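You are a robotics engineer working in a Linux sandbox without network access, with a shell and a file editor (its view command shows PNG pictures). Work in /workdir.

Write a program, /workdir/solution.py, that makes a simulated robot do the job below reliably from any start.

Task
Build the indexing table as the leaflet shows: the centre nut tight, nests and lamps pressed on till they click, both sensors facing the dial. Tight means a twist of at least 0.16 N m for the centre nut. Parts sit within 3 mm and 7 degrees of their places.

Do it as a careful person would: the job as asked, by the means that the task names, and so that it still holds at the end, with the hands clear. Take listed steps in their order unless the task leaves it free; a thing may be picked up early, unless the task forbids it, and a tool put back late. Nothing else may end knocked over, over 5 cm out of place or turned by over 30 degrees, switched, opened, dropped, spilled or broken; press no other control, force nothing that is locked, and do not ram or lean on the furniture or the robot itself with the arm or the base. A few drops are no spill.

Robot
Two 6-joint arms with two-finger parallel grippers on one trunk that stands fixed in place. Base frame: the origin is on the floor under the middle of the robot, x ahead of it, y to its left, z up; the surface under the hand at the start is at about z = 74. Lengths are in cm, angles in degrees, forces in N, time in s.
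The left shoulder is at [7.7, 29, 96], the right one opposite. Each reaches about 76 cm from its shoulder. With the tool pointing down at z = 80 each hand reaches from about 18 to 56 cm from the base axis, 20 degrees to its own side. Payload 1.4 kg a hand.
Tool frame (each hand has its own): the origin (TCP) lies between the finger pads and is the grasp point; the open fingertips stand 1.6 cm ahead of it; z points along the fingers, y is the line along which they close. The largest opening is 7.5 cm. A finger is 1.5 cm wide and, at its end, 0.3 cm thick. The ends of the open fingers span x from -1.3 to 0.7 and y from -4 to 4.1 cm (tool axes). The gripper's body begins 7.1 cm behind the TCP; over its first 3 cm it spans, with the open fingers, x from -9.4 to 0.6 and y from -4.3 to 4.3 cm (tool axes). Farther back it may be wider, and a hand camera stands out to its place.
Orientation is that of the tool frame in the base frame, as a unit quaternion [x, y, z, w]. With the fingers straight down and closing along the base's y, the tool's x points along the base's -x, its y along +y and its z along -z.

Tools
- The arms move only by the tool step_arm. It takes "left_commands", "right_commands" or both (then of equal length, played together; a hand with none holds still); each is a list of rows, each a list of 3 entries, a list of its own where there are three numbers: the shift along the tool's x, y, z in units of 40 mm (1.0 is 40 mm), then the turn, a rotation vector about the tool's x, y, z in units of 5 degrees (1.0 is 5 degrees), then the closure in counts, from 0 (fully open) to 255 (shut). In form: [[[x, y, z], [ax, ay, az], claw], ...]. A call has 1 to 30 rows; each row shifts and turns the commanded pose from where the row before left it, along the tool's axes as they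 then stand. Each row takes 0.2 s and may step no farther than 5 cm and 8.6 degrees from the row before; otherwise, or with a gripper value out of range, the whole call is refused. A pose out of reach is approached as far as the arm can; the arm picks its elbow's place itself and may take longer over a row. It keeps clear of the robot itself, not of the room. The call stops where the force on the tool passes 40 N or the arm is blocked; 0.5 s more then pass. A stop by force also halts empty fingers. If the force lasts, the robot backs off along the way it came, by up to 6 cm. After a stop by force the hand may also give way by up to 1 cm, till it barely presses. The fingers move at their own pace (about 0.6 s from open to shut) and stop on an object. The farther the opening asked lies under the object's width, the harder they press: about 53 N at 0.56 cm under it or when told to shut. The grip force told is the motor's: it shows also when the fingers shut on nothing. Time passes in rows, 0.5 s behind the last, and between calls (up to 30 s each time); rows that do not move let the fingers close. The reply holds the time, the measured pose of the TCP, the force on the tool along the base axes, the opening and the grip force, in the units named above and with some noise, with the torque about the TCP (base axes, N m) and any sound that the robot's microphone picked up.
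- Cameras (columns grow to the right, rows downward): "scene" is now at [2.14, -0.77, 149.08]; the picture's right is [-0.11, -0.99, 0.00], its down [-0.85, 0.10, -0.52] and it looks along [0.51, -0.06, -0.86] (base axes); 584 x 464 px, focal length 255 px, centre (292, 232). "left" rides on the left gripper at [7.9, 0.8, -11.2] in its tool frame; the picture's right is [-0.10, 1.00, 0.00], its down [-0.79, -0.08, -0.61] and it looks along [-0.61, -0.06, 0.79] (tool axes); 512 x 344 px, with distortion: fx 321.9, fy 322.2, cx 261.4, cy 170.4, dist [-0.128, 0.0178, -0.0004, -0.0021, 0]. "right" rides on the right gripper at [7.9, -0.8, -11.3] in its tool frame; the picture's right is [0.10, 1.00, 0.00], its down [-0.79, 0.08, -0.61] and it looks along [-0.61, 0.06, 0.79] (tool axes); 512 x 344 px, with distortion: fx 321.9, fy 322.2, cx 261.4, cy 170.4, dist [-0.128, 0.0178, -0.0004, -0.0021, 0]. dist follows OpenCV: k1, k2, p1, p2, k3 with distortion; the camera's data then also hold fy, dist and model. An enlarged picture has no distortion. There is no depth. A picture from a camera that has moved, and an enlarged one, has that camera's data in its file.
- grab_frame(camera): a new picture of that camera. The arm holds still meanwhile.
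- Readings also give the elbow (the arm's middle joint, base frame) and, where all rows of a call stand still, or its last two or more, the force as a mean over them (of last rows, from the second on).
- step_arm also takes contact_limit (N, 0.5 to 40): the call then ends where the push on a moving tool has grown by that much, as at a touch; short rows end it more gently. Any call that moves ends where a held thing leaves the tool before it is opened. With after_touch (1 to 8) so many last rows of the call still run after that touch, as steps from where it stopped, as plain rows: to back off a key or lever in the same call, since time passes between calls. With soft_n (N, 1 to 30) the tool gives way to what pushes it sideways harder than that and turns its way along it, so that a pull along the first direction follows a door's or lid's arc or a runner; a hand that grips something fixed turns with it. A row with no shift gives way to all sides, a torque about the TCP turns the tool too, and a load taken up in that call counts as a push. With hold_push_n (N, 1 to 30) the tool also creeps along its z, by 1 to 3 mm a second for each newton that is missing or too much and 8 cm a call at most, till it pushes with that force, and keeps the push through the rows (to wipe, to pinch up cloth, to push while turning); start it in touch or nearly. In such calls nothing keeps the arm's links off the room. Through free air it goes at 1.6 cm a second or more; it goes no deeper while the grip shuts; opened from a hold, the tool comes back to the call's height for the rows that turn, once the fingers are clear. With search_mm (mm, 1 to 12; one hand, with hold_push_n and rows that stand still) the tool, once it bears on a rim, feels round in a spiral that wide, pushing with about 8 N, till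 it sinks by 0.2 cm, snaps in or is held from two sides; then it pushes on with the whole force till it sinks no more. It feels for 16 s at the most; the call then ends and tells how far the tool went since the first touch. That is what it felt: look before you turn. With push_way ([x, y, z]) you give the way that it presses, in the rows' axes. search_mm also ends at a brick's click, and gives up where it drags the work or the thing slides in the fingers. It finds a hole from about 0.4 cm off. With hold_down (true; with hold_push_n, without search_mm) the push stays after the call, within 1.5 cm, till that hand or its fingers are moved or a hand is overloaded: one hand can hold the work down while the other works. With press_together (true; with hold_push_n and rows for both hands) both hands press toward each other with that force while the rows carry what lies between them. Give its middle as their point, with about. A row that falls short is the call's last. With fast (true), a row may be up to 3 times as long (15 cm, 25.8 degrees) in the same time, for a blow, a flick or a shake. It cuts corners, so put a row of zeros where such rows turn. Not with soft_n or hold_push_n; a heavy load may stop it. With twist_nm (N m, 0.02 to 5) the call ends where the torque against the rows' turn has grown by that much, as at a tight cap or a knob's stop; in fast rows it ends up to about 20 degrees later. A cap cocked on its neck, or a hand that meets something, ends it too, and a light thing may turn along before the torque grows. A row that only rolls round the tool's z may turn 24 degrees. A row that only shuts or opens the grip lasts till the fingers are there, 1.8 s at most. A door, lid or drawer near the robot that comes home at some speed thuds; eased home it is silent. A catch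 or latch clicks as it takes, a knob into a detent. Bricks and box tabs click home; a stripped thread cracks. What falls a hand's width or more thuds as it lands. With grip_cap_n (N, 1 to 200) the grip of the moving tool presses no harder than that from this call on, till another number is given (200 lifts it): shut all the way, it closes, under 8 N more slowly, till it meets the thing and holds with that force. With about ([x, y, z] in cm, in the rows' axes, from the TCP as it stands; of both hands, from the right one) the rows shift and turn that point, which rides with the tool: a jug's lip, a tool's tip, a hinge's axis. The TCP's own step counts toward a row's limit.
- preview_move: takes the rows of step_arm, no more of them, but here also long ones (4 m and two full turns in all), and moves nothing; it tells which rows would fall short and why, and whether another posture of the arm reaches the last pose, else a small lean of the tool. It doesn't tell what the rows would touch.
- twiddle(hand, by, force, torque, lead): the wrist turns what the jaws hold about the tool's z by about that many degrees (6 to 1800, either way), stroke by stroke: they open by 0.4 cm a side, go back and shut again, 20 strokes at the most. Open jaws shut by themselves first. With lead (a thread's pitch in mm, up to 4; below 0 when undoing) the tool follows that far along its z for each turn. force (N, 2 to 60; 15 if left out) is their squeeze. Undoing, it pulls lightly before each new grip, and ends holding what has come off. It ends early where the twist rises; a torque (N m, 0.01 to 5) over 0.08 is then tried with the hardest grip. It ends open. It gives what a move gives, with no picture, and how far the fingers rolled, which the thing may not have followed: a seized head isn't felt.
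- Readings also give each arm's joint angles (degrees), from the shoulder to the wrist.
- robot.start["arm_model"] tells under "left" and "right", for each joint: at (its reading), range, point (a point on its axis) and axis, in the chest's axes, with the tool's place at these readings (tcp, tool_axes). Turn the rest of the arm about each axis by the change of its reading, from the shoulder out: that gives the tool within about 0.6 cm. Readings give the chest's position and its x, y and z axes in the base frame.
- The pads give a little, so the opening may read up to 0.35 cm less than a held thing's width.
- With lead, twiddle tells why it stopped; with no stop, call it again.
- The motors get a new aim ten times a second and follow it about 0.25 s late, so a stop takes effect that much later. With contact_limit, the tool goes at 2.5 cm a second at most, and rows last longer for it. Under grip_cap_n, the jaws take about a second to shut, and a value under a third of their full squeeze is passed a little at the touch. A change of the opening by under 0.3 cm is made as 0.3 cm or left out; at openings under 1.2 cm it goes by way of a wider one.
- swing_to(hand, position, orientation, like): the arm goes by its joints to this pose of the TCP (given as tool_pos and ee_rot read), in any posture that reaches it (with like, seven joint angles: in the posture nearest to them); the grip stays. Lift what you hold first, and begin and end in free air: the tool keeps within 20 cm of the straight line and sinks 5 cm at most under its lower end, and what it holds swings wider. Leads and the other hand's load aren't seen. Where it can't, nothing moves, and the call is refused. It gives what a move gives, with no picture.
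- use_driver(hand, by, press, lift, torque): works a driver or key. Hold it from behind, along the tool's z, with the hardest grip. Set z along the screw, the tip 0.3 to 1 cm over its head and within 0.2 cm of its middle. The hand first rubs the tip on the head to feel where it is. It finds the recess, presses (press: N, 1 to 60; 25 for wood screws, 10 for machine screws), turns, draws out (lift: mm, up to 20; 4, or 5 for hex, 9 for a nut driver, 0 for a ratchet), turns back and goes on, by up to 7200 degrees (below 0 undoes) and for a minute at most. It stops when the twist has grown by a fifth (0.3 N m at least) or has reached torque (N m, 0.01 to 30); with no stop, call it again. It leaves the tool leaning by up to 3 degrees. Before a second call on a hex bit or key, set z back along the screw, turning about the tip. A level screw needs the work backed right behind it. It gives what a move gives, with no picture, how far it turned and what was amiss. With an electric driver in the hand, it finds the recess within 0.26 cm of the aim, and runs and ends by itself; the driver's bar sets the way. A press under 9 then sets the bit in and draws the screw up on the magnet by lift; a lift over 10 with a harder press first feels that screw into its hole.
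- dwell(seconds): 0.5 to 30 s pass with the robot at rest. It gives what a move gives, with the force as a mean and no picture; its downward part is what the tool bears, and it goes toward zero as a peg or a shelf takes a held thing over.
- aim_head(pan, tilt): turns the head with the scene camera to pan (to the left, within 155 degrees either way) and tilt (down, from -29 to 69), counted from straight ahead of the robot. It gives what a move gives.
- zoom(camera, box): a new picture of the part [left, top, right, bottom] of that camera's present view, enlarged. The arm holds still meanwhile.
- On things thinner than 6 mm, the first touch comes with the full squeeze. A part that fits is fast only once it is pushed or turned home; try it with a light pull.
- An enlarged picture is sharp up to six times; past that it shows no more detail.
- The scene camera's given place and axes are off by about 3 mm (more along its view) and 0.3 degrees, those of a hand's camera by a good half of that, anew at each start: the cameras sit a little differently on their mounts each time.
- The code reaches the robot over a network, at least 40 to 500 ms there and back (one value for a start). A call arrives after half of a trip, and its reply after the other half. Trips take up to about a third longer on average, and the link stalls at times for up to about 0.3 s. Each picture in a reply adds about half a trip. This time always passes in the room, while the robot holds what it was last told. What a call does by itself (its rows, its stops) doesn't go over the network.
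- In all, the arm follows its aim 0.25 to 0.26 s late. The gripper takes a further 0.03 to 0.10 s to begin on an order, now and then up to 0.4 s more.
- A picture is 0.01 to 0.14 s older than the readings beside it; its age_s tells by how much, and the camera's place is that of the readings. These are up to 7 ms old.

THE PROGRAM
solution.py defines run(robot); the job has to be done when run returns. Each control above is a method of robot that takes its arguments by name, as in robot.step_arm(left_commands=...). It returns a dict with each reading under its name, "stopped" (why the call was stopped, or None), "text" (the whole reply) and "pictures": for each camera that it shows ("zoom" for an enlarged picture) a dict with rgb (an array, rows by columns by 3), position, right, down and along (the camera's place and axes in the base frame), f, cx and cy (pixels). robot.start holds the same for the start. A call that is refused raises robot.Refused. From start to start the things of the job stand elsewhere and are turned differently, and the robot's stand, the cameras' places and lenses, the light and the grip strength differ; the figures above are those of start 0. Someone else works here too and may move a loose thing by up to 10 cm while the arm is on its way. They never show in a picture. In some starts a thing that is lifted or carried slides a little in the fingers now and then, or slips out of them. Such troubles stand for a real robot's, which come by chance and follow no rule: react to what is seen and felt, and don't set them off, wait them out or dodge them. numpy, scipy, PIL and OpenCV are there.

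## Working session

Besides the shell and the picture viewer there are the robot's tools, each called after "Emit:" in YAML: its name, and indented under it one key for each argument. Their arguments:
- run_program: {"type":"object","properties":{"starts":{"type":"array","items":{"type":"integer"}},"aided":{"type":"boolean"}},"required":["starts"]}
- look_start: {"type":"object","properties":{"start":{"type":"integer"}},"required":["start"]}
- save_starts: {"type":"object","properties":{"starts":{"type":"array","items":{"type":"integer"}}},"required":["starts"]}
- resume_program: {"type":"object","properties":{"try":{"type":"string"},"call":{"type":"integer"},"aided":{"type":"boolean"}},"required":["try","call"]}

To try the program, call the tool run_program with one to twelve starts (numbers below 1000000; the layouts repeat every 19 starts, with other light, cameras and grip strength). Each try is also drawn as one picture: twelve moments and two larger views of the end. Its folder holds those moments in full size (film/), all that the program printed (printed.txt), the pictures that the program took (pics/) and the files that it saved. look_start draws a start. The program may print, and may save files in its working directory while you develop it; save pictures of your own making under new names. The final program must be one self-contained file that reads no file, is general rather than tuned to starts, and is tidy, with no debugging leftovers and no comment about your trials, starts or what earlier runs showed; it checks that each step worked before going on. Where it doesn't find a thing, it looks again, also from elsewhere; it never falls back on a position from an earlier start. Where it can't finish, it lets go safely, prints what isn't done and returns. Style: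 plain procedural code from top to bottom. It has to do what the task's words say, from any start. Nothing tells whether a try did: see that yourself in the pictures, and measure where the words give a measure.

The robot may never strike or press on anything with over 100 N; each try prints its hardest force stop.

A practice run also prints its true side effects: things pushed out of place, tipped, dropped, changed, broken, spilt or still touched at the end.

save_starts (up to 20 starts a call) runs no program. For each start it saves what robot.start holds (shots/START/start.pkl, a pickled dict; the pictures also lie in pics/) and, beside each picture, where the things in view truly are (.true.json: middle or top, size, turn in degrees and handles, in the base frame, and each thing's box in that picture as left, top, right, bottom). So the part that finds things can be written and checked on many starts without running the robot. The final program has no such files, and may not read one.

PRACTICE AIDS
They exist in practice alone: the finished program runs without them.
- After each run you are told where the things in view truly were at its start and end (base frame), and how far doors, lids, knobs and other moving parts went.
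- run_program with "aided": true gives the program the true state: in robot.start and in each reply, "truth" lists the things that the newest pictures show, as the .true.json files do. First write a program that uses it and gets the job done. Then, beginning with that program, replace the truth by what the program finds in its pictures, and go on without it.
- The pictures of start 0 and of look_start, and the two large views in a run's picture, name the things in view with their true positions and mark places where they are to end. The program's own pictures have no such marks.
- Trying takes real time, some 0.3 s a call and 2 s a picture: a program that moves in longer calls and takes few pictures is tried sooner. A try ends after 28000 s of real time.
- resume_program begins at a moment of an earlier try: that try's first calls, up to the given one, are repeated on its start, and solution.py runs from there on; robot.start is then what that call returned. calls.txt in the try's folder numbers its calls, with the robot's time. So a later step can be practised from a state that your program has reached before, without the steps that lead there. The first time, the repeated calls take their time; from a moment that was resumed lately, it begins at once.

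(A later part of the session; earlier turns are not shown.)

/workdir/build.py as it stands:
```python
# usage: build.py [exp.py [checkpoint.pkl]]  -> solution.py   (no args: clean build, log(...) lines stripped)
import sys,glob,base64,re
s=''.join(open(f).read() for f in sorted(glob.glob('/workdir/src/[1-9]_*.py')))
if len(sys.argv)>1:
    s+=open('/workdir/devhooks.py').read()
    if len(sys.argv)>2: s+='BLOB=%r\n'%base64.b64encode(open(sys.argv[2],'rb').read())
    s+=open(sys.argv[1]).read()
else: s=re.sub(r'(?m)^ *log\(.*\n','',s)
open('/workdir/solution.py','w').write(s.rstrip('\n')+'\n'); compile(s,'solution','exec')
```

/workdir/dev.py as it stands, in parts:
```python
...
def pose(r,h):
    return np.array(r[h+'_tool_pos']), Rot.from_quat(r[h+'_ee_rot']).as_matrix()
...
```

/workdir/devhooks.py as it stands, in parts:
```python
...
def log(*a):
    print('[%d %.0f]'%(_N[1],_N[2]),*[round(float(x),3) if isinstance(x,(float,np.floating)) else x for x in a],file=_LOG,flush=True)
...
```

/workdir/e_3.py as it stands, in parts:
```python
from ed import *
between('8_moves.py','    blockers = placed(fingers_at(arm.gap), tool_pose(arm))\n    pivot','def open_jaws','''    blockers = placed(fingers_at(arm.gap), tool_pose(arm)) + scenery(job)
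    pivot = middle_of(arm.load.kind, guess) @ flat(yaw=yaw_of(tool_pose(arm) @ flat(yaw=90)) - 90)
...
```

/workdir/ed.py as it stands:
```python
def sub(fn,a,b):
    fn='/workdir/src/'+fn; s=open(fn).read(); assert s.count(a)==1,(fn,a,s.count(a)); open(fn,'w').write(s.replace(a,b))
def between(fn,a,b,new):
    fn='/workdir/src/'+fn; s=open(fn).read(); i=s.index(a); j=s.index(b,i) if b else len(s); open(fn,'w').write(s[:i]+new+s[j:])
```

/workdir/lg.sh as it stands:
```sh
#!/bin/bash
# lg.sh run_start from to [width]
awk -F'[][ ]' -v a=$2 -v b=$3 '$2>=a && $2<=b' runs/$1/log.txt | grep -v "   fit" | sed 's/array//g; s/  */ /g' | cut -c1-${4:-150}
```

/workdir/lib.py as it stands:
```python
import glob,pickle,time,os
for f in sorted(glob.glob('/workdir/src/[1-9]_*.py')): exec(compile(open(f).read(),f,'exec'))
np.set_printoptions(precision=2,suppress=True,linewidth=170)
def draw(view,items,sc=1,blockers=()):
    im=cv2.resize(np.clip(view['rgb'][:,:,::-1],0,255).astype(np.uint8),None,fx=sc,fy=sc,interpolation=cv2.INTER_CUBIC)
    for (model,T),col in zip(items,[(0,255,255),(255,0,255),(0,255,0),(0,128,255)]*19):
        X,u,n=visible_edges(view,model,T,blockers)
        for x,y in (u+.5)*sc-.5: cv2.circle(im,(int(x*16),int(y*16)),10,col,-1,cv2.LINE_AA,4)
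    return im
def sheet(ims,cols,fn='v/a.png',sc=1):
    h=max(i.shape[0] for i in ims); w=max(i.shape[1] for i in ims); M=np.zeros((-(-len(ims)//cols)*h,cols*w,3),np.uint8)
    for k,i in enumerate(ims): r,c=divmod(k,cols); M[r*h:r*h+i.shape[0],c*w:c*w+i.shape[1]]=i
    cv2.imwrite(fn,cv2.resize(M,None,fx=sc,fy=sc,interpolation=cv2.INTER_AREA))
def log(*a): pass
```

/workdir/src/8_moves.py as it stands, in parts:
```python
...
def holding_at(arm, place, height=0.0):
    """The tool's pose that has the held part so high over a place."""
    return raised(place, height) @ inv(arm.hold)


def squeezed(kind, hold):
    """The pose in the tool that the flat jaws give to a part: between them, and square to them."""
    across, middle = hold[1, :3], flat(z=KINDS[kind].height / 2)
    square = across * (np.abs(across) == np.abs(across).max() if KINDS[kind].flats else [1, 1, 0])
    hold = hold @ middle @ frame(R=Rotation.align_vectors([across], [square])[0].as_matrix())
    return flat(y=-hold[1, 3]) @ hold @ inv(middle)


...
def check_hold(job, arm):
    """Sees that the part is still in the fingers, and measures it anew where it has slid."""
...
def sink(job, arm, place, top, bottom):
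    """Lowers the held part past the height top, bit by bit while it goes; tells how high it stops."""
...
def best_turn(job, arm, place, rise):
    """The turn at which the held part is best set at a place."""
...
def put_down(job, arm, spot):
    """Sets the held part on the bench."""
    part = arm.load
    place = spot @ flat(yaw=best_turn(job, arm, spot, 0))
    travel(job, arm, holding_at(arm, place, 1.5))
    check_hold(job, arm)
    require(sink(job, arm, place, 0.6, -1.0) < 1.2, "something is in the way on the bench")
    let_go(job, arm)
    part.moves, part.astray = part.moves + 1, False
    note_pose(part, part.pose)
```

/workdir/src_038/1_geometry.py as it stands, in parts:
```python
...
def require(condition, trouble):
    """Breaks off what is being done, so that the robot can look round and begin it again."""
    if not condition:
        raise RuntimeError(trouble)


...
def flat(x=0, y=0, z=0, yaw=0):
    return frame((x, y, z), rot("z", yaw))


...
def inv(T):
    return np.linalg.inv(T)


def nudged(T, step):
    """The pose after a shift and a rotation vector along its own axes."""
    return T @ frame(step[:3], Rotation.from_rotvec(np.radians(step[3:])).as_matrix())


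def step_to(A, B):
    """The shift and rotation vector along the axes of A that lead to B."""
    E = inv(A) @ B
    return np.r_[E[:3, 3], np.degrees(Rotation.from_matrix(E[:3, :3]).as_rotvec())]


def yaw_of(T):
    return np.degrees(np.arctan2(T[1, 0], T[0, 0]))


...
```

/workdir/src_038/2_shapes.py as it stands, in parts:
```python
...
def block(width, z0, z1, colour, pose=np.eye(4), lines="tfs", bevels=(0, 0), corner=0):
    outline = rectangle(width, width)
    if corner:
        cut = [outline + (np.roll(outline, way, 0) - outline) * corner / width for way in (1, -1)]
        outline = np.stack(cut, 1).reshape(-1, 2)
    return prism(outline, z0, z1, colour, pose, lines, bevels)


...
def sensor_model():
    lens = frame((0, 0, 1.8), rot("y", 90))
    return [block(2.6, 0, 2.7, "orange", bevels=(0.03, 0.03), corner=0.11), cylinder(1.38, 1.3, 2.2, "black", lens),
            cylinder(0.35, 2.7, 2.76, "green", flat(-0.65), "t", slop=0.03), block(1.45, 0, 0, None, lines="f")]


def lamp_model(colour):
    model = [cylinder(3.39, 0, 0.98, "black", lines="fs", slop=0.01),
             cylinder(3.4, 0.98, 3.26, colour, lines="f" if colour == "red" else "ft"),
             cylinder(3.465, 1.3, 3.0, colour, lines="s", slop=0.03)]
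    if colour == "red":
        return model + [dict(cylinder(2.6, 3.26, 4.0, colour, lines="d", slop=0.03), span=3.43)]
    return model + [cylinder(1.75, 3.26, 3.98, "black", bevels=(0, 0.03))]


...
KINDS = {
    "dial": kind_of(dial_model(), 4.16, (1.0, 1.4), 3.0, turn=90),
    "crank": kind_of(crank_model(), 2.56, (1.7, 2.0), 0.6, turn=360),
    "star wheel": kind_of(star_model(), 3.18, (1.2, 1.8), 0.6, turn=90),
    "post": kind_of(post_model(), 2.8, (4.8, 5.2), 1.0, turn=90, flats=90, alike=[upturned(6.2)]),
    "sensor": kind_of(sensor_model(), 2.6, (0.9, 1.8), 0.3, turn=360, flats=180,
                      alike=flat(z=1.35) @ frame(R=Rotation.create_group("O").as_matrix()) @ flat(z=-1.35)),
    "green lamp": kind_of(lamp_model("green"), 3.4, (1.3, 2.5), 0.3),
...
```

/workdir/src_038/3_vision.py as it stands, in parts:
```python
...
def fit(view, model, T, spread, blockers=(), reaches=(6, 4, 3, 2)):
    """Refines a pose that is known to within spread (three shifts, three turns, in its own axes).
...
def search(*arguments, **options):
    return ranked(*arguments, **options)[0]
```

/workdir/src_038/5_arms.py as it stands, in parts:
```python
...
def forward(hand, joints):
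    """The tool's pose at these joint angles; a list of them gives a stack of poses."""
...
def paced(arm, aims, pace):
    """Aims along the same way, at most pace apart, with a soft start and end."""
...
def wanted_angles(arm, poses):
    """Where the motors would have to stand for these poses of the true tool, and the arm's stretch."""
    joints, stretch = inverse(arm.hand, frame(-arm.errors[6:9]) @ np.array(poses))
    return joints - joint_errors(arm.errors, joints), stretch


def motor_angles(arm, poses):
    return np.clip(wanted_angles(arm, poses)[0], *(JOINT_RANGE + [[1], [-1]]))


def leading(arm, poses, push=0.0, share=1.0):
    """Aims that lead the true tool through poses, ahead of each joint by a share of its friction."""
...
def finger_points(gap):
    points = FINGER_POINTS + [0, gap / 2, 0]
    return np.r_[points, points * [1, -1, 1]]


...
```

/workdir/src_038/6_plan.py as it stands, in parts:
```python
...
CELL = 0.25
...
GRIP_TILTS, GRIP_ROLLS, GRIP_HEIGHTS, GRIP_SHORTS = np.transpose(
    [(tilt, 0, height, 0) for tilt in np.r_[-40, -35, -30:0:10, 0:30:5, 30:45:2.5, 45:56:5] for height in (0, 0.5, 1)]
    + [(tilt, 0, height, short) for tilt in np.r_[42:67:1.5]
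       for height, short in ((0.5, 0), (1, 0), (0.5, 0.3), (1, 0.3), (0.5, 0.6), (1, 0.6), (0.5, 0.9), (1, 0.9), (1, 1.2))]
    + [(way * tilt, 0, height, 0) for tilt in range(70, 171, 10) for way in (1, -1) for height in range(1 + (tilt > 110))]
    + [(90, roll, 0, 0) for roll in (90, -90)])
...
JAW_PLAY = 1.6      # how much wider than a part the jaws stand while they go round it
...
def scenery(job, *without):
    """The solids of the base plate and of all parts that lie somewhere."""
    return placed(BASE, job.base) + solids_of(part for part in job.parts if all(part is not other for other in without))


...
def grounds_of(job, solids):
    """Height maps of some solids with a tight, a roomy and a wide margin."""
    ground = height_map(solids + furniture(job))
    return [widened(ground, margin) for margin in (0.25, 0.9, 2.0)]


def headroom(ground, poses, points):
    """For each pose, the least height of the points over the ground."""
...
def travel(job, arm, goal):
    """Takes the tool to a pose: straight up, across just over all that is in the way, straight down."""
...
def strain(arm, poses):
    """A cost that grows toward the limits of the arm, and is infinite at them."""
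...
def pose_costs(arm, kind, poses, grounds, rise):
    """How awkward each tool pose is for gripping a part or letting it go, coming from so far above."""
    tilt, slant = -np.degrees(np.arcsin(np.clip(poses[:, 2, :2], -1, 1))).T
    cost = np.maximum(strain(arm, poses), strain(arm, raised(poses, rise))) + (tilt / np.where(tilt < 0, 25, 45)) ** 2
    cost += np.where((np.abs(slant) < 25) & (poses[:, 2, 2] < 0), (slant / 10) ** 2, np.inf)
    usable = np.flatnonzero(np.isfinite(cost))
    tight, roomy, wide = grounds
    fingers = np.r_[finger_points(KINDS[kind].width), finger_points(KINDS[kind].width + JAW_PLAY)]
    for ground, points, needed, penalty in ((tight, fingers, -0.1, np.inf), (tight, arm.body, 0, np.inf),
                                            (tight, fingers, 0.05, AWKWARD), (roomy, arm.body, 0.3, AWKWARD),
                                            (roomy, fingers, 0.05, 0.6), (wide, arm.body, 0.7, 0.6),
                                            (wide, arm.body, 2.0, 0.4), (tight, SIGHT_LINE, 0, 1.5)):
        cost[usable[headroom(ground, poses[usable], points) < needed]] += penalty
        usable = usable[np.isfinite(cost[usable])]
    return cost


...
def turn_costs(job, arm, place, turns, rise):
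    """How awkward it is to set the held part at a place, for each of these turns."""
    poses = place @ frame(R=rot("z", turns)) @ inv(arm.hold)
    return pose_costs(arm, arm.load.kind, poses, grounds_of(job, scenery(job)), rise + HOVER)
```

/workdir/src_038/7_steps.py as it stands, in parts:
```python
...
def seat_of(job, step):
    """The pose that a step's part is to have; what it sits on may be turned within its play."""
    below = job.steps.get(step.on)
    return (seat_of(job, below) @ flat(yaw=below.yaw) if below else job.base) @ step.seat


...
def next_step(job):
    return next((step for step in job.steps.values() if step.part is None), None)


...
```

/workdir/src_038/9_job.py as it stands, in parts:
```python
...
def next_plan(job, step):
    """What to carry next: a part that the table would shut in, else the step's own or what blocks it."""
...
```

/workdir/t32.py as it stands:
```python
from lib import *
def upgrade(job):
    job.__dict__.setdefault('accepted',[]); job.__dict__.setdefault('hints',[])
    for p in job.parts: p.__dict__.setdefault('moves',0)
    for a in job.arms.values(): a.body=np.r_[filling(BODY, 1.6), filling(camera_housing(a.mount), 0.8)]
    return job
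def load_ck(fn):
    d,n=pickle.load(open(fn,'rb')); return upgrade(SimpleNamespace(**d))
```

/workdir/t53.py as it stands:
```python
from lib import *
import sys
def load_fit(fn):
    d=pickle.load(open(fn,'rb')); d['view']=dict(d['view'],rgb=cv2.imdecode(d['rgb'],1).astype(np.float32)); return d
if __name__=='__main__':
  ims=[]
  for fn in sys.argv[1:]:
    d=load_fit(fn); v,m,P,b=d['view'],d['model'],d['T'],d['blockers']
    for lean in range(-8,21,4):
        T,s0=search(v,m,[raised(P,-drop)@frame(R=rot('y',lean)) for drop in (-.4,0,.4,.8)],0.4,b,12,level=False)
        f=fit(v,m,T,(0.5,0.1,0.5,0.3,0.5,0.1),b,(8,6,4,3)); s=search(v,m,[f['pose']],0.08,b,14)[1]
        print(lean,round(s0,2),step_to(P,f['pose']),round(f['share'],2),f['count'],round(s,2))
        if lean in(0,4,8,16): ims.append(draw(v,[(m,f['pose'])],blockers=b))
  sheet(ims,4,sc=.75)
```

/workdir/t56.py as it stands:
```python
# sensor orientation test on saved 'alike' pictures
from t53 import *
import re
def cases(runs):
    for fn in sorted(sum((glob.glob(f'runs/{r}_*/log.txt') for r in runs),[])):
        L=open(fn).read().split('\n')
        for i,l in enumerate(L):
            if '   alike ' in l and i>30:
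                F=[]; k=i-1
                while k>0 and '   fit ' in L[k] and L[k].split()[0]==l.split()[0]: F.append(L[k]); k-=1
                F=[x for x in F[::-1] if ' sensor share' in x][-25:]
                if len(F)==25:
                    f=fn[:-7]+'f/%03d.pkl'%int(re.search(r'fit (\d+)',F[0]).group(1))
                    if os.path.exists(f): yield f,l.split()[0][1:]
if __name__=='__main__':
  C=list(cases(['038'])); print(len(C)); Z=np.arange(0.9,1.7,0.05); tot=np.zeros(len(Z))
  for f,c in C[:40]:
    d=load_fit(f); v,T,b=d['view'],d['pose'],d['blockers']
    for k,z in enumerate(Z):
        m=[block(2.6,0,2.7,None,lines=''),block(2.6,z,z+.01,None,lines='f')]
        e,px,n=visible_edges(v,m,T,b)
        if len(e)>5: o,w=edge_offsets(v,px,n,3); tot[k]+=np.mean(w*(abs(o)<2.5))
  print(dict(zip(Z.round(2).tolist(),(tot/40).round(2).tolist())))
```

```bash
cd /workdir && cat > t59.py <<'E'
from t56 import *
K=KINDS['sensor']
marks=[block(2.6,0,2.7,None,lines=''),dict(block(2.6,1.08,1.09,None,lines='f'),slop=0.03),*K.model[2:]]
ims=[]
for f in sys.argv[1:]:
    d=load_fit('runs/'+f); found=fit(d['view'],K.model,d['T'],(0.15,0.15,0.15,1,1,1),d['blockers'],(6,3))
    ims.append(draw(d['view'],[(K.model,found['pose']),(marks,found['pose'])],blockers=d['blockers']))
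sheet(ims,3,sc=1)
E
python3 t59.py 036_start49/f/509.pkl 038_start106/f/522.pkl 038_start106/f/561.pkl 038_start106/f/682.pkl 038_start111/f/630.pkl 038_start111/f/671.pkl; ./lg.sh 038_start106 880 990 150 | grep -E 'CARRY|alike|REPLAN|hold|sink|HOME|SEATED'
```

```text
[883 1287] alike 1.876 [1.88 1.88 1.74]
[883 1287] SEATED far sensor [-0.05 -0. -0.01 -0.02 0.6 0.65] 0.918 122
[883 1287] CARRY sensor -> (([46., 30.]), 0) left tilt 50.0 short 0.0 cost 4.879 from [64.2 46.18 74. ] lean 0
[888 1298] alike 1.287 [1.29 1.29 1.15]
[906 1319] hold [ 0.01 -0.01 0.01 0. -0.02 0. ] 0.605 loose [-0.53 -0.03 -0.4 -0.02 14.08 0. ] 0.75 SLID
[907 1321] sink 0.0 [ 0.01 -0.19 1.09 0.01 -0.8 -0.28]
[910 1325] CARRY sensor -> left sensor left tilt 10.0 short 0.0 cost 0.743 from [46.01 29.81 74. ] lean 0
[915 1332] alike 1.32 [1.51 1.47 1.46]
[915 1332] REPLAN [ 0.04 1.01 1.93 66.42 71.05 -66.41]
[915 1332] CARRY sensor -> (([46., 30.]), 0) left tilt 58.5 short 0.0 cost 9.619 from [46.05 30.81 75.93] lean 90
[920 1353] alike 1.848 [1.85 1.85 1.68]
[920 1353] REPLAN [ 0.79 -0.59 1.6 -88.46 -25.7 28.23]
[920 1353] CARRY sensor -> (([46., 30.]), 0) left tilt 50.0 short 0.0 cost 5.05 from [45.56 29.18 75.14] lean 56
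[925 1383] alike 1.826 [1.83 1.83 1.63]
[942 1411] hold [ 0. 0.01 0.01 -0.02 0.04 -0. ] 0.847 loose [-0.37 -0.03 0.08 -0.04 2. -0. ] 0.753 
[943 1413] sink 0.0 [-0.14 0.09 0.01 0.31 0.06 0.07]
[944 1415] sink -0.988 [ 0.95 0.07 -0.04 0.28 -2.32 -0.03]
[947 1419] CARRY sensor -> left sensor left tilt 10.0 short 0.0 cost 0.743 from [46.95 30.07 74. ] lean 0
[952 1425] alike 1.827 [1.83 1.83 1.69]
[978 1457] hold [ 0.01 -0.01 0.02 0.03 0. -0. ] 0.704 loose [-0.03 -0.01 0.06 0.05 0.07 -0. ] 0.791 
[982 1465] sink 0.4 [-0.03 -0.01 0. -0.16 0.22 0.04]
[983 1467] sink -0.2 [-0.02 0.02 0. 0.19 0.06 0.05]
[983 1467] HOME left sensor 0 [-0.02 0.02 0. 0.19 0.06 0.05]
[988 1470] alike 1.854 [1.85 1.85 1.65]
[988 1470] SEATED left sensor [ 0.02 -0.01 -0.02 -0.07 -0.05 -0.08] 0.792 125
[988 1470] CARRY green lamp -> green lamp right tilt 20.0 short 0.0 cost 0.605 from [ 34.45 -22.61 74. ] lean 0
```

View /workdir/v/a.png

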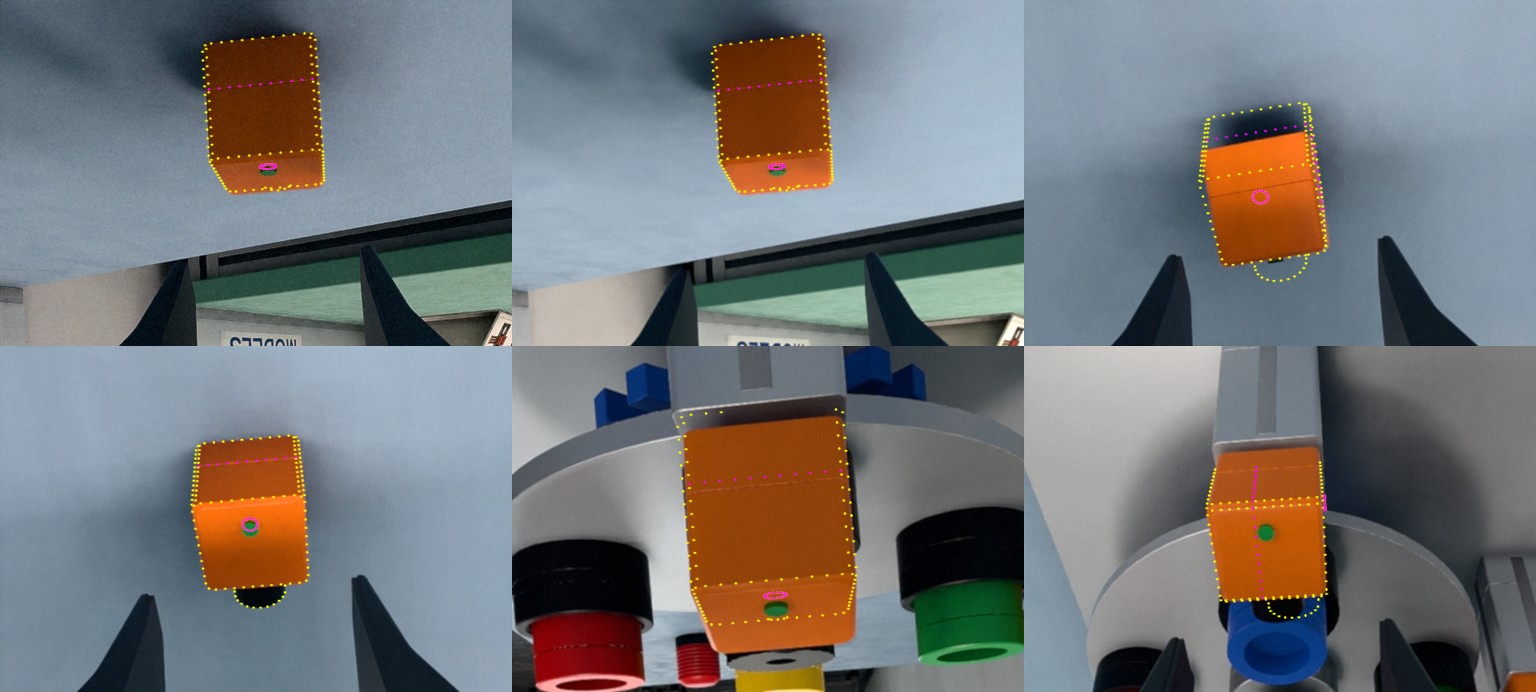

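```bash
cd /workdir && cat > e_4.py <<'E'
from ed import *
sub('2_shapes.py','''def lamp_model(colour):''','''def sensor_marks():
    """The seam round its body, its light and its socket."""
    seam = dict(block(2.6, 1.08, 1.09, None, lines="f"), slop=0.03)
    return [block(2.6, 0, 2.7, None, lines=""), seam, *sensor_model()[2:]]


def lamp_model(colour):''')
sub('2_shapes.py','''turn=360, flats=180,
''','''turn=360, flats=180, marks=sensor_marks(),
''')
between('8_moves.py','''    travel(job, arm, holding_at(arm, place, 1.5))
    check_hold(job, arm)''','''    require(sink(job, arm, place, 0.6''','''    travel(job, arm, holding_at(arm, place, 1.5))
    hold = arm.hold
    check_hold(job, arm)
    if np.isinf(turn_costs(job, arm, place, [0], 0)[0]):
        arm.hold = hold
''')
E
python3 e_4.py; cat > t60.py <<'E'
from t32 import *
from t53 import load_fit
job=load_ck('runs/038_start101/ck_crank.pkl'); st=next_step(job); pl=next_plan(job,st); arm=pl.arm
print(pl.cost,pl.choice); seat=seat_of(job,st)
import re
n=[int(re.search(r'fit (\d+)',l).group(1)) for l in open('runs/038_start101/log.txt') if l.startswith('[176 ') and ' fit ' in l][-1]
d=load_fit('runs/038_start101/f/%03d.pkl'%n); tool=d['view']['pose']@inv(nudged(arm.mount,arm.errors[12:]))
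hold=squeezed('crank',inv(tool)@d['pose']); print(step_to(pl.grip,inv(hold)))
pl.part.pose=None; G=grounds_of(job,scenery(job))
for g in (pl.grip,inv(hold)):
    P=(seat@g)[None]; fingers=np.r_[finger_points(2.56),finger_points(2.56+JAW_PLAY)]
    print(P[0,:3,3],yaw_of(P[0]),wanted_angles(arm,P),strain(arm,P),[headroom(g,P,p) for g in G for p in (fingers,arm.body)])
E
python3 t60.py
```

```text
0.6000006568402857 ('right', np.int64(15), np.int64(42))
[-0.01  0.    0.12  0.    0.43 -0.08]
[ 45.96 -14.46  81.12] -59.897498902006596 (array([[ 27.42,  39.75,  89.91,  48.46,   0.63, -92.2 ]]), array([40.61])) [0.] [array([0.24]), array([6.52]), array([-0.6]), array([2.12]), array([-1.5]), array([2.12])]
[ 45.95 -14.45  81.  ] -59.8130255690563 (array([[ 27.6 ,  39.87,  90.09,  48.14,   1.06, -92.1 ]]), array([40.56])) [0.] [array([0.08]), array([6.4]), array([-0.76]), array([1.94]), array([-1.65]), array([1.94])]
```

```bash
cd /workdir && cat > e_5.py <<'E'
from ed import *
sub('6_plan.py','fingers = np.r_[finger_points(KINDS[kind].width), finger_points(KINDS[kind].width + JAW_PLAY)]','fingers = np.vstack([finger_points(KINDS[kind].width + play) for play in (2 * CELL, JAW_PLAY)])')
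E
python3 e_5.py; sed -i 's/ + play) for play in (2 \* CELL/ + spare) for spare in (2 * CELL/' src/6_plan.py; ./lg.sh 038_start106 45 125 170 | grep -v -E 'look|alike' | head -30; sed -n '69,73p' runs/038_start106/calls.txt | cut -c1-300; grep -c blocked runs/03[5-8]_*/log.txt | grep -v ':0'; grep -h -A1 blocked runs/03[5-8]_*/log.txt | cut -c1-130 | head -40
```

```text
[48 57] CAL right 5 [-1.44 -0.13 -0.45 -3.51 -2.05 -4.04 -2.03 -0.19 -0.31 0.15 0.2 0. 0.13 0.02 0.05 0.09 -0.05 -0.11]
[49 63] checkpoint tall_bush call 49
[49 63] CARRY tall bush -> tall bush right tilt 40.0 short 0.0 cost 5.328 from [62.94 -2.05 74. ] lean 0
[68 95] grip miss [-0.15 0.04 -0.09]
[69 97] gap 2.66
[69 97] turn cost 2.381
[71 101] step_arm r 10 F [-2.7, -2.4, -3.3] gap 2.66 56.5 stopped in row 10 (right hand): the arm was blocked; the commanded pose is now the measured one 
[72 102] TROUBLE tall bush the arm met something 
[76 107] pull 1.64
[76 107] turn cost 0.781
[77 109] step_arm r 3 F [0.0, 0.2, -1.4] gap 0.0 38.8 stopped in row 3 (right hand): the held thing left the tool; the commanded pose is now the measured one {'heard': 't
[89 116] missing ['tall bush']
[89 116] find tall bush True [(1.0, [42.5, -0.8, 76.7], 2), (0.91, [42.5, -0.9, 77.0], 9), (0.91, [42.5, -0.8, 77.0], 9)]
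[89 116] SURVEY [('tall bush', ([42.54, -0.85, 76.67]), True)]
[89 116] CARRY tall bush -> tall bush right tilt 30.0 short 0.0 cost 1.956 from [42.54 -0.85 76.67] lean 2
[93 140] anyhow 2.044 2.038 1.301 1.117
[93 140] anyhow 2.044 1.267 1.301 15.64
[93 140] anyhow 2.044 0.93 1.301 89.966
[105 152] grip miss [ 0.04 -0.03 -0.12]
[106 154] gap 2.64
[106 154] turn cost 2.052
[111 161] hold [-0.01 -0.01 0.01 0. 0.01 -0. ] 1.0 loose [-0.05 -0.1 0.06 -1.06 0.73 -0. ] 1.0 
[114 166] hover 0 [-0.24 -0.09 7.94 -0.52 0.58 -0.09]
[115 168] sink 7.1 [-0.15 -0.05 6.63 -0.32 0.12 0.05]
[116 171] sink 5.629 [ 0.02 0.03 5.26 -0.14 -0.3 -0. ]
[117 173] sink 4.264 [ 0.04 0.04 3.92 -0.01 -0.51 0.03]
[118 175] sink 2.919 [ 0.04 0.05 2.53 0.13 -0.48 0.12]
[119 177] sink 1.533 [ 0.04 0.05 1.18 -0.03 -0.25 0.12]
[120 180] sink 0.18 [ 0.03 0.08 -0.01 0.05 -0.28 0.15]
[121 182] sink -0.2 [ 0.04 0.09 -0.16 0.04 -0.16 0.06]
69 96.7 s step_arm
70 98.0 s step_arm
71 101.1 s step_arm
72 102.0 s swing_to
73 102.1 s grab_frame
runs/035_start20/log.txt:2
runs/035_start23/log.txt:1
runs/035_start29/log.txt:2
runs/035_start32/log.txt:1
runs/035_start34/log.txt:1
runs/035_start73/log.txt:1
runs/036_start40/log.txt:2
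runs/036_start41/log.txt:2
runs/036_start44/log.txt:7
runs/036_start46/log.txt:26
runs/037_start60/log.txt:2
runs/038_start100/log.txt:1
runs/038_start103/log.txt:1
runs/038_start106/log.txt:1
runs/038_start107/log.txt:2
runs/038_start108/log.txt:1
runs/038_start111/log.txt:3
[593 981]    step_arm r 7  F [0.6, 0.2, 3.2] gap 3.65 57.2 stopped in row 7 (right hand): the arm was blocked; the commanded pose 
[594 982]   press 23 False [-3.2, -3.1, -1.1]
[595 989]    step_arm r 30  F [0.4, -1.6, 6.1] gap 3.69 56.8 stopped in row 30 (right hand): the arm was blocked; the commanded po
[596 990]   press 28 True [-1.1, -0.7, 0.0]
--
[955 1544]    step_arm r 7  F [0.3, -0.6, 4.2] gap 3.24 51.3 stopped in row 7 (right hand): the arm was blocked; the commanded pos
[956 1545]   press 23 True [-1.9, -1.1, 0.2]
--
[532 790]    step_arm r 6  F [-1.3, -1.7, 3.5] gap 3.66 53.0 stopped in row 6 (right hand): the arm was blocked; the commanded pos
[533 791]   press 28 False [-3.4, -2.0, -0.7]
[534 798]    step_arm r 30  F [-1.2, -2.6, 3.8] gap 3.66 52.9 stopped in row 30 (right hand): the arm was blocked; the commanded p
[535 799]   press 33 True [-0.1, 1.2, -1.9]
--
[943 1497]    step_arm r 18  F [-1.0, -1.6, 3.1] gap 3.26 53.4 stopped in row 18 (right hand): the arm was blocked; the commanded 
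[944 1498]   press 18 True [-4.2, -2.3, -2.2]
--
[933 1328]    step_arm r 17  F [-0.4, -0.3, 2.4] gap 3.26 52.9 stopped in row 17 (right hand): the arm was blocked; the commanded 
[934 1329]   press 18 True [-3.2, -2.0, 0.2]
--
[1020 1854]    step_arm r 18  F [0.5, 0.2, 3.2] gap 3.28 50.0 stopped in row 18 (right hand): the arm was blocked; the commanded p
[1021 1855]   press 18 True [-2.2, -0.8, -0.7]
--
[711 1039]    step_arm r 7  F [1.6, 0.8, 3.1] gap 3.64 49.1 stopped in row 7 (right hand): the arm was blocked; the commanded pose
[712 1040]   press 23 False [-3.6, -2.4, 0.1]
[713 1047]    step_arm r 30  F [0.2, -1.3, 3.3] gap 3.63 50.3 stopped in row 30 (right hand): the arm was blocked; the commanded p
[714 1048]   press 28 True [-2.9, -0.9, -0.9]
--
[556 831]    step_arm r 7  F [0.9, 0.5, 2.7] gap 3.67 57.8 stopped in row 7 (right hand): the arm was blocked; the commanded pose 
[557 832]   press 23 False [-3.5, -3.6, -0.2]
[558 839]    step_arm r 30  F [-0.5, -0.7, 3.6] gap 3.67 57.9 stopped in row 30 (right hand): the arm was blocked; the commanded p
[559 840]   press 28 True [-3.4, -3.3, -1.1]
--
[1147 1580]    step_arm r 18  F [0.0, 0.4, 0.5] gap 3.26 56.1 stopped in row 18 (right hand): the arm was blocked; the commanded p
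[1148 1581]   press 18 False [0.5, -0.7, 0.6]
[1149 1588]    step_arm r 30  F [-1.2, 0.3, 0.1] gap 3.26 55.6 stopped in row 30 (right hand): the arm was blocked; the commanded 
[1150 1589]   press 23 False [1.5, 0.1, -1.8]
[1151 1596]    step_arm r 30  F [0.2, -1.5, 0.4] gap 3.26 56.0 stopped in row 30 (right hand): the arm was blocked; the commanded 
[1152 1597]   press 28 False [-3.1, -0.7, -1.0]
[1153 1604]    step_arm r 30  F [-0.4, 0.6, 1.2] gap 3.26 56.6 stopped in row 30 (right hand): the arm was blocked; the commanded 
[1154 1604]   press 33 False [-0.1, -0.2, -0.9]
```

```bash
cd /workdir && grep -E '^\[(71|77) ' runs/038_start106/log.txt | cut -c1-400; cat > t61.py <<'E'
from t32 import *
job=load_ck('runs/038_start106/ck_tall_bush.pkl'); st=next_step(job); pl=next_plan(job,st); arm=pl.arm
print(pl.cost,pl.choice,GRIP_TILTS[pl.choice[1]]); seat=seat_of(job,st); p=pl.part
arm.motors=motor_angles(arm,p.pose@pl.grip); arm.load=p; arm.hold=inv(pl.grip); p.pose=None; arm.gap=2.66; arm.asked_gap=0
t=best_turn(job,arm,seat,st.rise)
def follow(job,arm,leg,pace):
    A=paced(arm,leading(arm,leg),pace); print(len(A)); 
    for a in A: print(a,forward(arm.hand,a)[:3,3])
    arm.aim=arm.motors=A[-1]
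travel.__globals__['follow']=follow; arm.aim=arm.motors
travel(job,arm,holding_at(arm,seat@flat(yaw=t),st.rise+1.6))
E
python3 t61.py; python3 -c "
import cv2
im=cv2.imread('runs/038_start106/s_trouble72.jpg'); cv2.imwrite('v/a.png',cv2.resize(im,None,fx=1.7,fy=1.7,interpolation=cv2.INTER_CUBIC))"
```

```text
[71 101]    step_arm r 10  F [-2.7, -2.4, -3.3] gap 2.66 56.5 stopped in row 10 (right hand): the arm was blocked; the commanded pose is now the measured one 
[77 109]    step_arm r 3  F [0.0, 0.2, -1.4] gap 0.0 38.8 stopped in row 3 (right hand): the held thing left the tool; the commanded pose is now the measured one {'heard': 'thud'}
5.328261382814912 ('right', np.int64(45), np.int64(5)) 40.0
4
[27.09 76.25 36.01 30.8   2.41  4.46] [62.72 -1.39 76.7 ]
[27.16 74.7  34.9  32.79  2.38  4.44] [62.88 -1.21 78.68]
[27.16 73.53 32.69 36.16  2.38  4.44] [62.85 -1.23 80.69]
[27.16 73.2  31.07 38.1   2.38  4.44] [62.83 -1.24 81.7 ]
10
[26.92 74.24 31.67 37.61  2.35  4.4 ] [62.66 -1.61 80.29]
[28.41 70.63 37.   34.96  3.32  5.48] [61.84 -0.42 81.31]
[29.65 66.57 40.93 35.08  4.16  6.49] [60.68  0.31 83.12]
[31.97 60.26 53.94 28.71  5.71  8.36] [58.06  1.3  82.75]
[33.96 54.08 62.78 26.22  7.04  9.97] [55.57  1.84 83.98]
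[35.79 48.03 70.35 24.86  8.26 11.44] [53.07  2.06 85.49]
[36.85 43.84 72.95 26.87  8.97 12.29] [51.49  2.01 87.5 ]
[37.76 40.36 76.09 26.96  9.58 13.02] [50.22  1.99 88.78]
[39.68 34.7  85.63 23.25 10.86 14.57] [47.32  1.62 88.72]
[40.61 31.96 90.12 21.59 11.49 15.32] [45.89  1.34 88.68]
```

View /workdir/v/a.png

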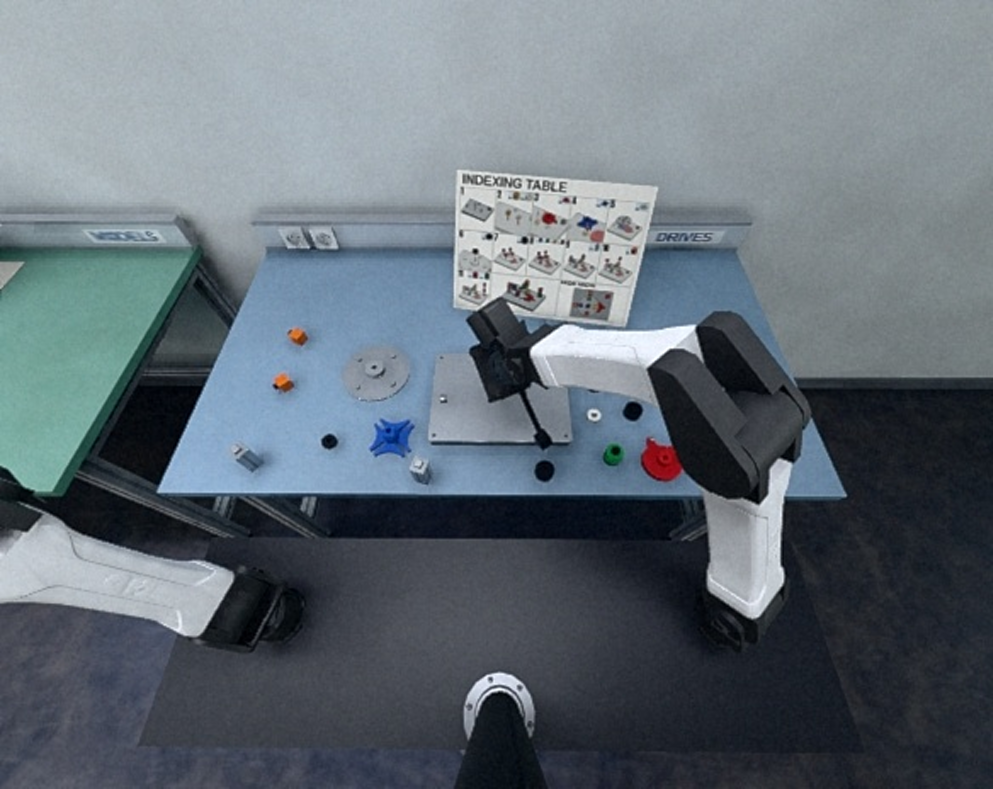

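```bash
cd /workdir && python3 - <<'E'
import glob,re,numpy as np
from collections import defaultdict
S=defaultdict(list)
for fn in glob.glob('runs/038_*/log.txt'):
    for l in open(fn):
        m=re.search(r'still (\D+) ([\d.]+) (\d+)',l)
        if m and int(m.group(3))>40: S['still '+m.group(1)].append(float(m.group(2)))
        m=re.search(r'SEATED (\D+) \[(.*)\] ([\d.]+) (\d+)',l)
        if m:
            k=m.group(1); k='nest' if 'nest' in k else 'wp' if 'work' in k else k
            S['seat '+k].append(float(m.group(3))); v=np.array(m.group(2).split(),float); S['seatmiss(-) '+k].append(-abs(v[:3]).max())
        m=re.search(r'  look (\D+) ([\d.]+) ',l)
        if m: S['look '+('wp' if 'work' in m.group(1) else m.group(1))].append(float(m.group(2)))
for k in sorted(S): print(k,len(S[k]),np.round(sorted(S[k])[:4],2),round(np.median(S[k]),2))
E
grep -h tighten runs/038_*/log.txt | awk '{print $4, $NF}' | tr -d ']' | awk '$2>0.3{printf "%s:%s ", $1,$2}'; python3 build.py x16.py
```

```text
look crank 47 [1.6  1.67 1.72 1.72] 1.81
look dial 38 [0.56 1.73 1.74 1.74] 1.85
look green lamp 46 [1.61 1.68 1.69 1.74] 1.84
look nest 162 [0.19 1.77 1.79 1.81] 2.09
look nut 260 [1.47 1.53 1.55 1.6 ] 1.8
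look post 89 [1.19 1.3  1.32 1.44] 1.66
look red lamp 45 [1.36 1.79 1.81 1.84] 1.94
look sensor 128 [1.24 1.25 1.27 1.3 ] 1.79
look short bush 37 [0.71 1.44 1.49 1.49] 1.66
look star wheel 36 [1.52 1.53 1.54 1.58] 1.66
look tall bush 40 [0.24 1.86 1.93 1.93] 2.05
look wp 152 [1.73 1.73 1.74 1.75] 2.0
seat centre nut 12 [0.82 0.85 0.85 0.88] 0.89
seat crank 12 [0.8  0.84 0.84 0.84] 0.87
seat dial 12 [0.83 0.84 0.84 0.85] 0.87
seat far post 12 [0.   0.55 0.81 0.82] 0.91
seat far sensor 12 [0.85 0.85 0.85 0.85] 0.88
seat green lamp 12 [0.91 0.92 0.92 0.92] 0.93
seat left post 12 [0.76 0.77 0.78 0.79] 0.85
seat left sensor 13 [0.49 0.74 0.76 0.79] 0.8
seat nest 48 [0.94 0.96 0.98 0.98] 1.0
seat red lamp 12 [0.98 0.98 0.98 0.98] 1.0
seat short bush 12 [0.95 0.98 0.98 0.98] 1.0
seat star wheel 12 [0.79 0.82 0.85 0.85] 0.85
seat tall bush 12 [0.94 0.98 0.98 0.98] 1.0
seat wp 48 [0.98 0.98 0.98 0.98] 1.0
seatmiss(-) centre nut 12 [-0.12 -0.06 -0.03 -0.02] -0.02
seatmiss(-) crank 12 [-0.08 -0.04 -0.03 -0.03] -0.02
seatmiss(-) dial 12 [-0.03 -0.03 -0.02 -0.02] -0.02
seatmiss(-) far post 12 [-0.08 -0.08 -0.07 -0.07] -0.06
seatmiss(-) far sensor 12 [-0.07 -0.06 -0.05 -0.05] -0.05
seatmiss(-) green lamp 12 [-0.07 -0.06 -0.06 -0.06] -0.05
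seatmiss(-) left post 12 [-0.07 -0.06 -0.04 -0.03] -0.02
seatmiss(-) left sensor 13 [-1.41 -0.08 -0.07 -0.06] -0.03
seatmiss(-) nest 48 [-0.16 -0.09 -0.06 -0.06] -0.03
seatmiss(-) red lamp 12 [-0.21 -0.16 -0.11 -0.07] -0.04
seatmiss(-) short bush 12 [-0.04 -0.04 -0.03 -0.03] -0.02
seatmiss(-) star wheel 12 [-0.05 -0.04 -0.04 -0.04] -0.02
seatmiss(-) tall bush 12 [-0.11 -0.07 -0.07 -0.06] -0.05
seatmiss(-) wp 48 [-0.16 -0.14 -0.11 -0.08] -0.04
still blue workpiece 17 [0.93 0.94 0.94 0.94] 0.96
still far post 1 [0.86] 0.86
still far sensor 15 [0.87 0.87 0.87 0.88] 0.89
still green workpiece 17 [0.93 0.93 0.93 0.93] 0.95
still left post 3 [0.92 0.92 0.97] 0.92
still left sensor 12 [0.92 0.94 0.94 0.94] 0.95
still red workpiece 17 [0.94 0.94 0.94 0.94] 0.96
still yellow workpiece 17 [0.98 0.98 0.98 0.98] 0.98
6:0.34 9:0.47 3:0.46 9:0.34 18:0.4 21:0.46 3:0.39 6:0.44 9:0.34 15:0.34 18:0.53 12:0.46 9:0.38 12:0.57 3:0.31 9:0.55 18:0.33 27:0.52 6:0.54 3:0.42 6:0.51 3:0.49 3:0.36 6:0.48 
```

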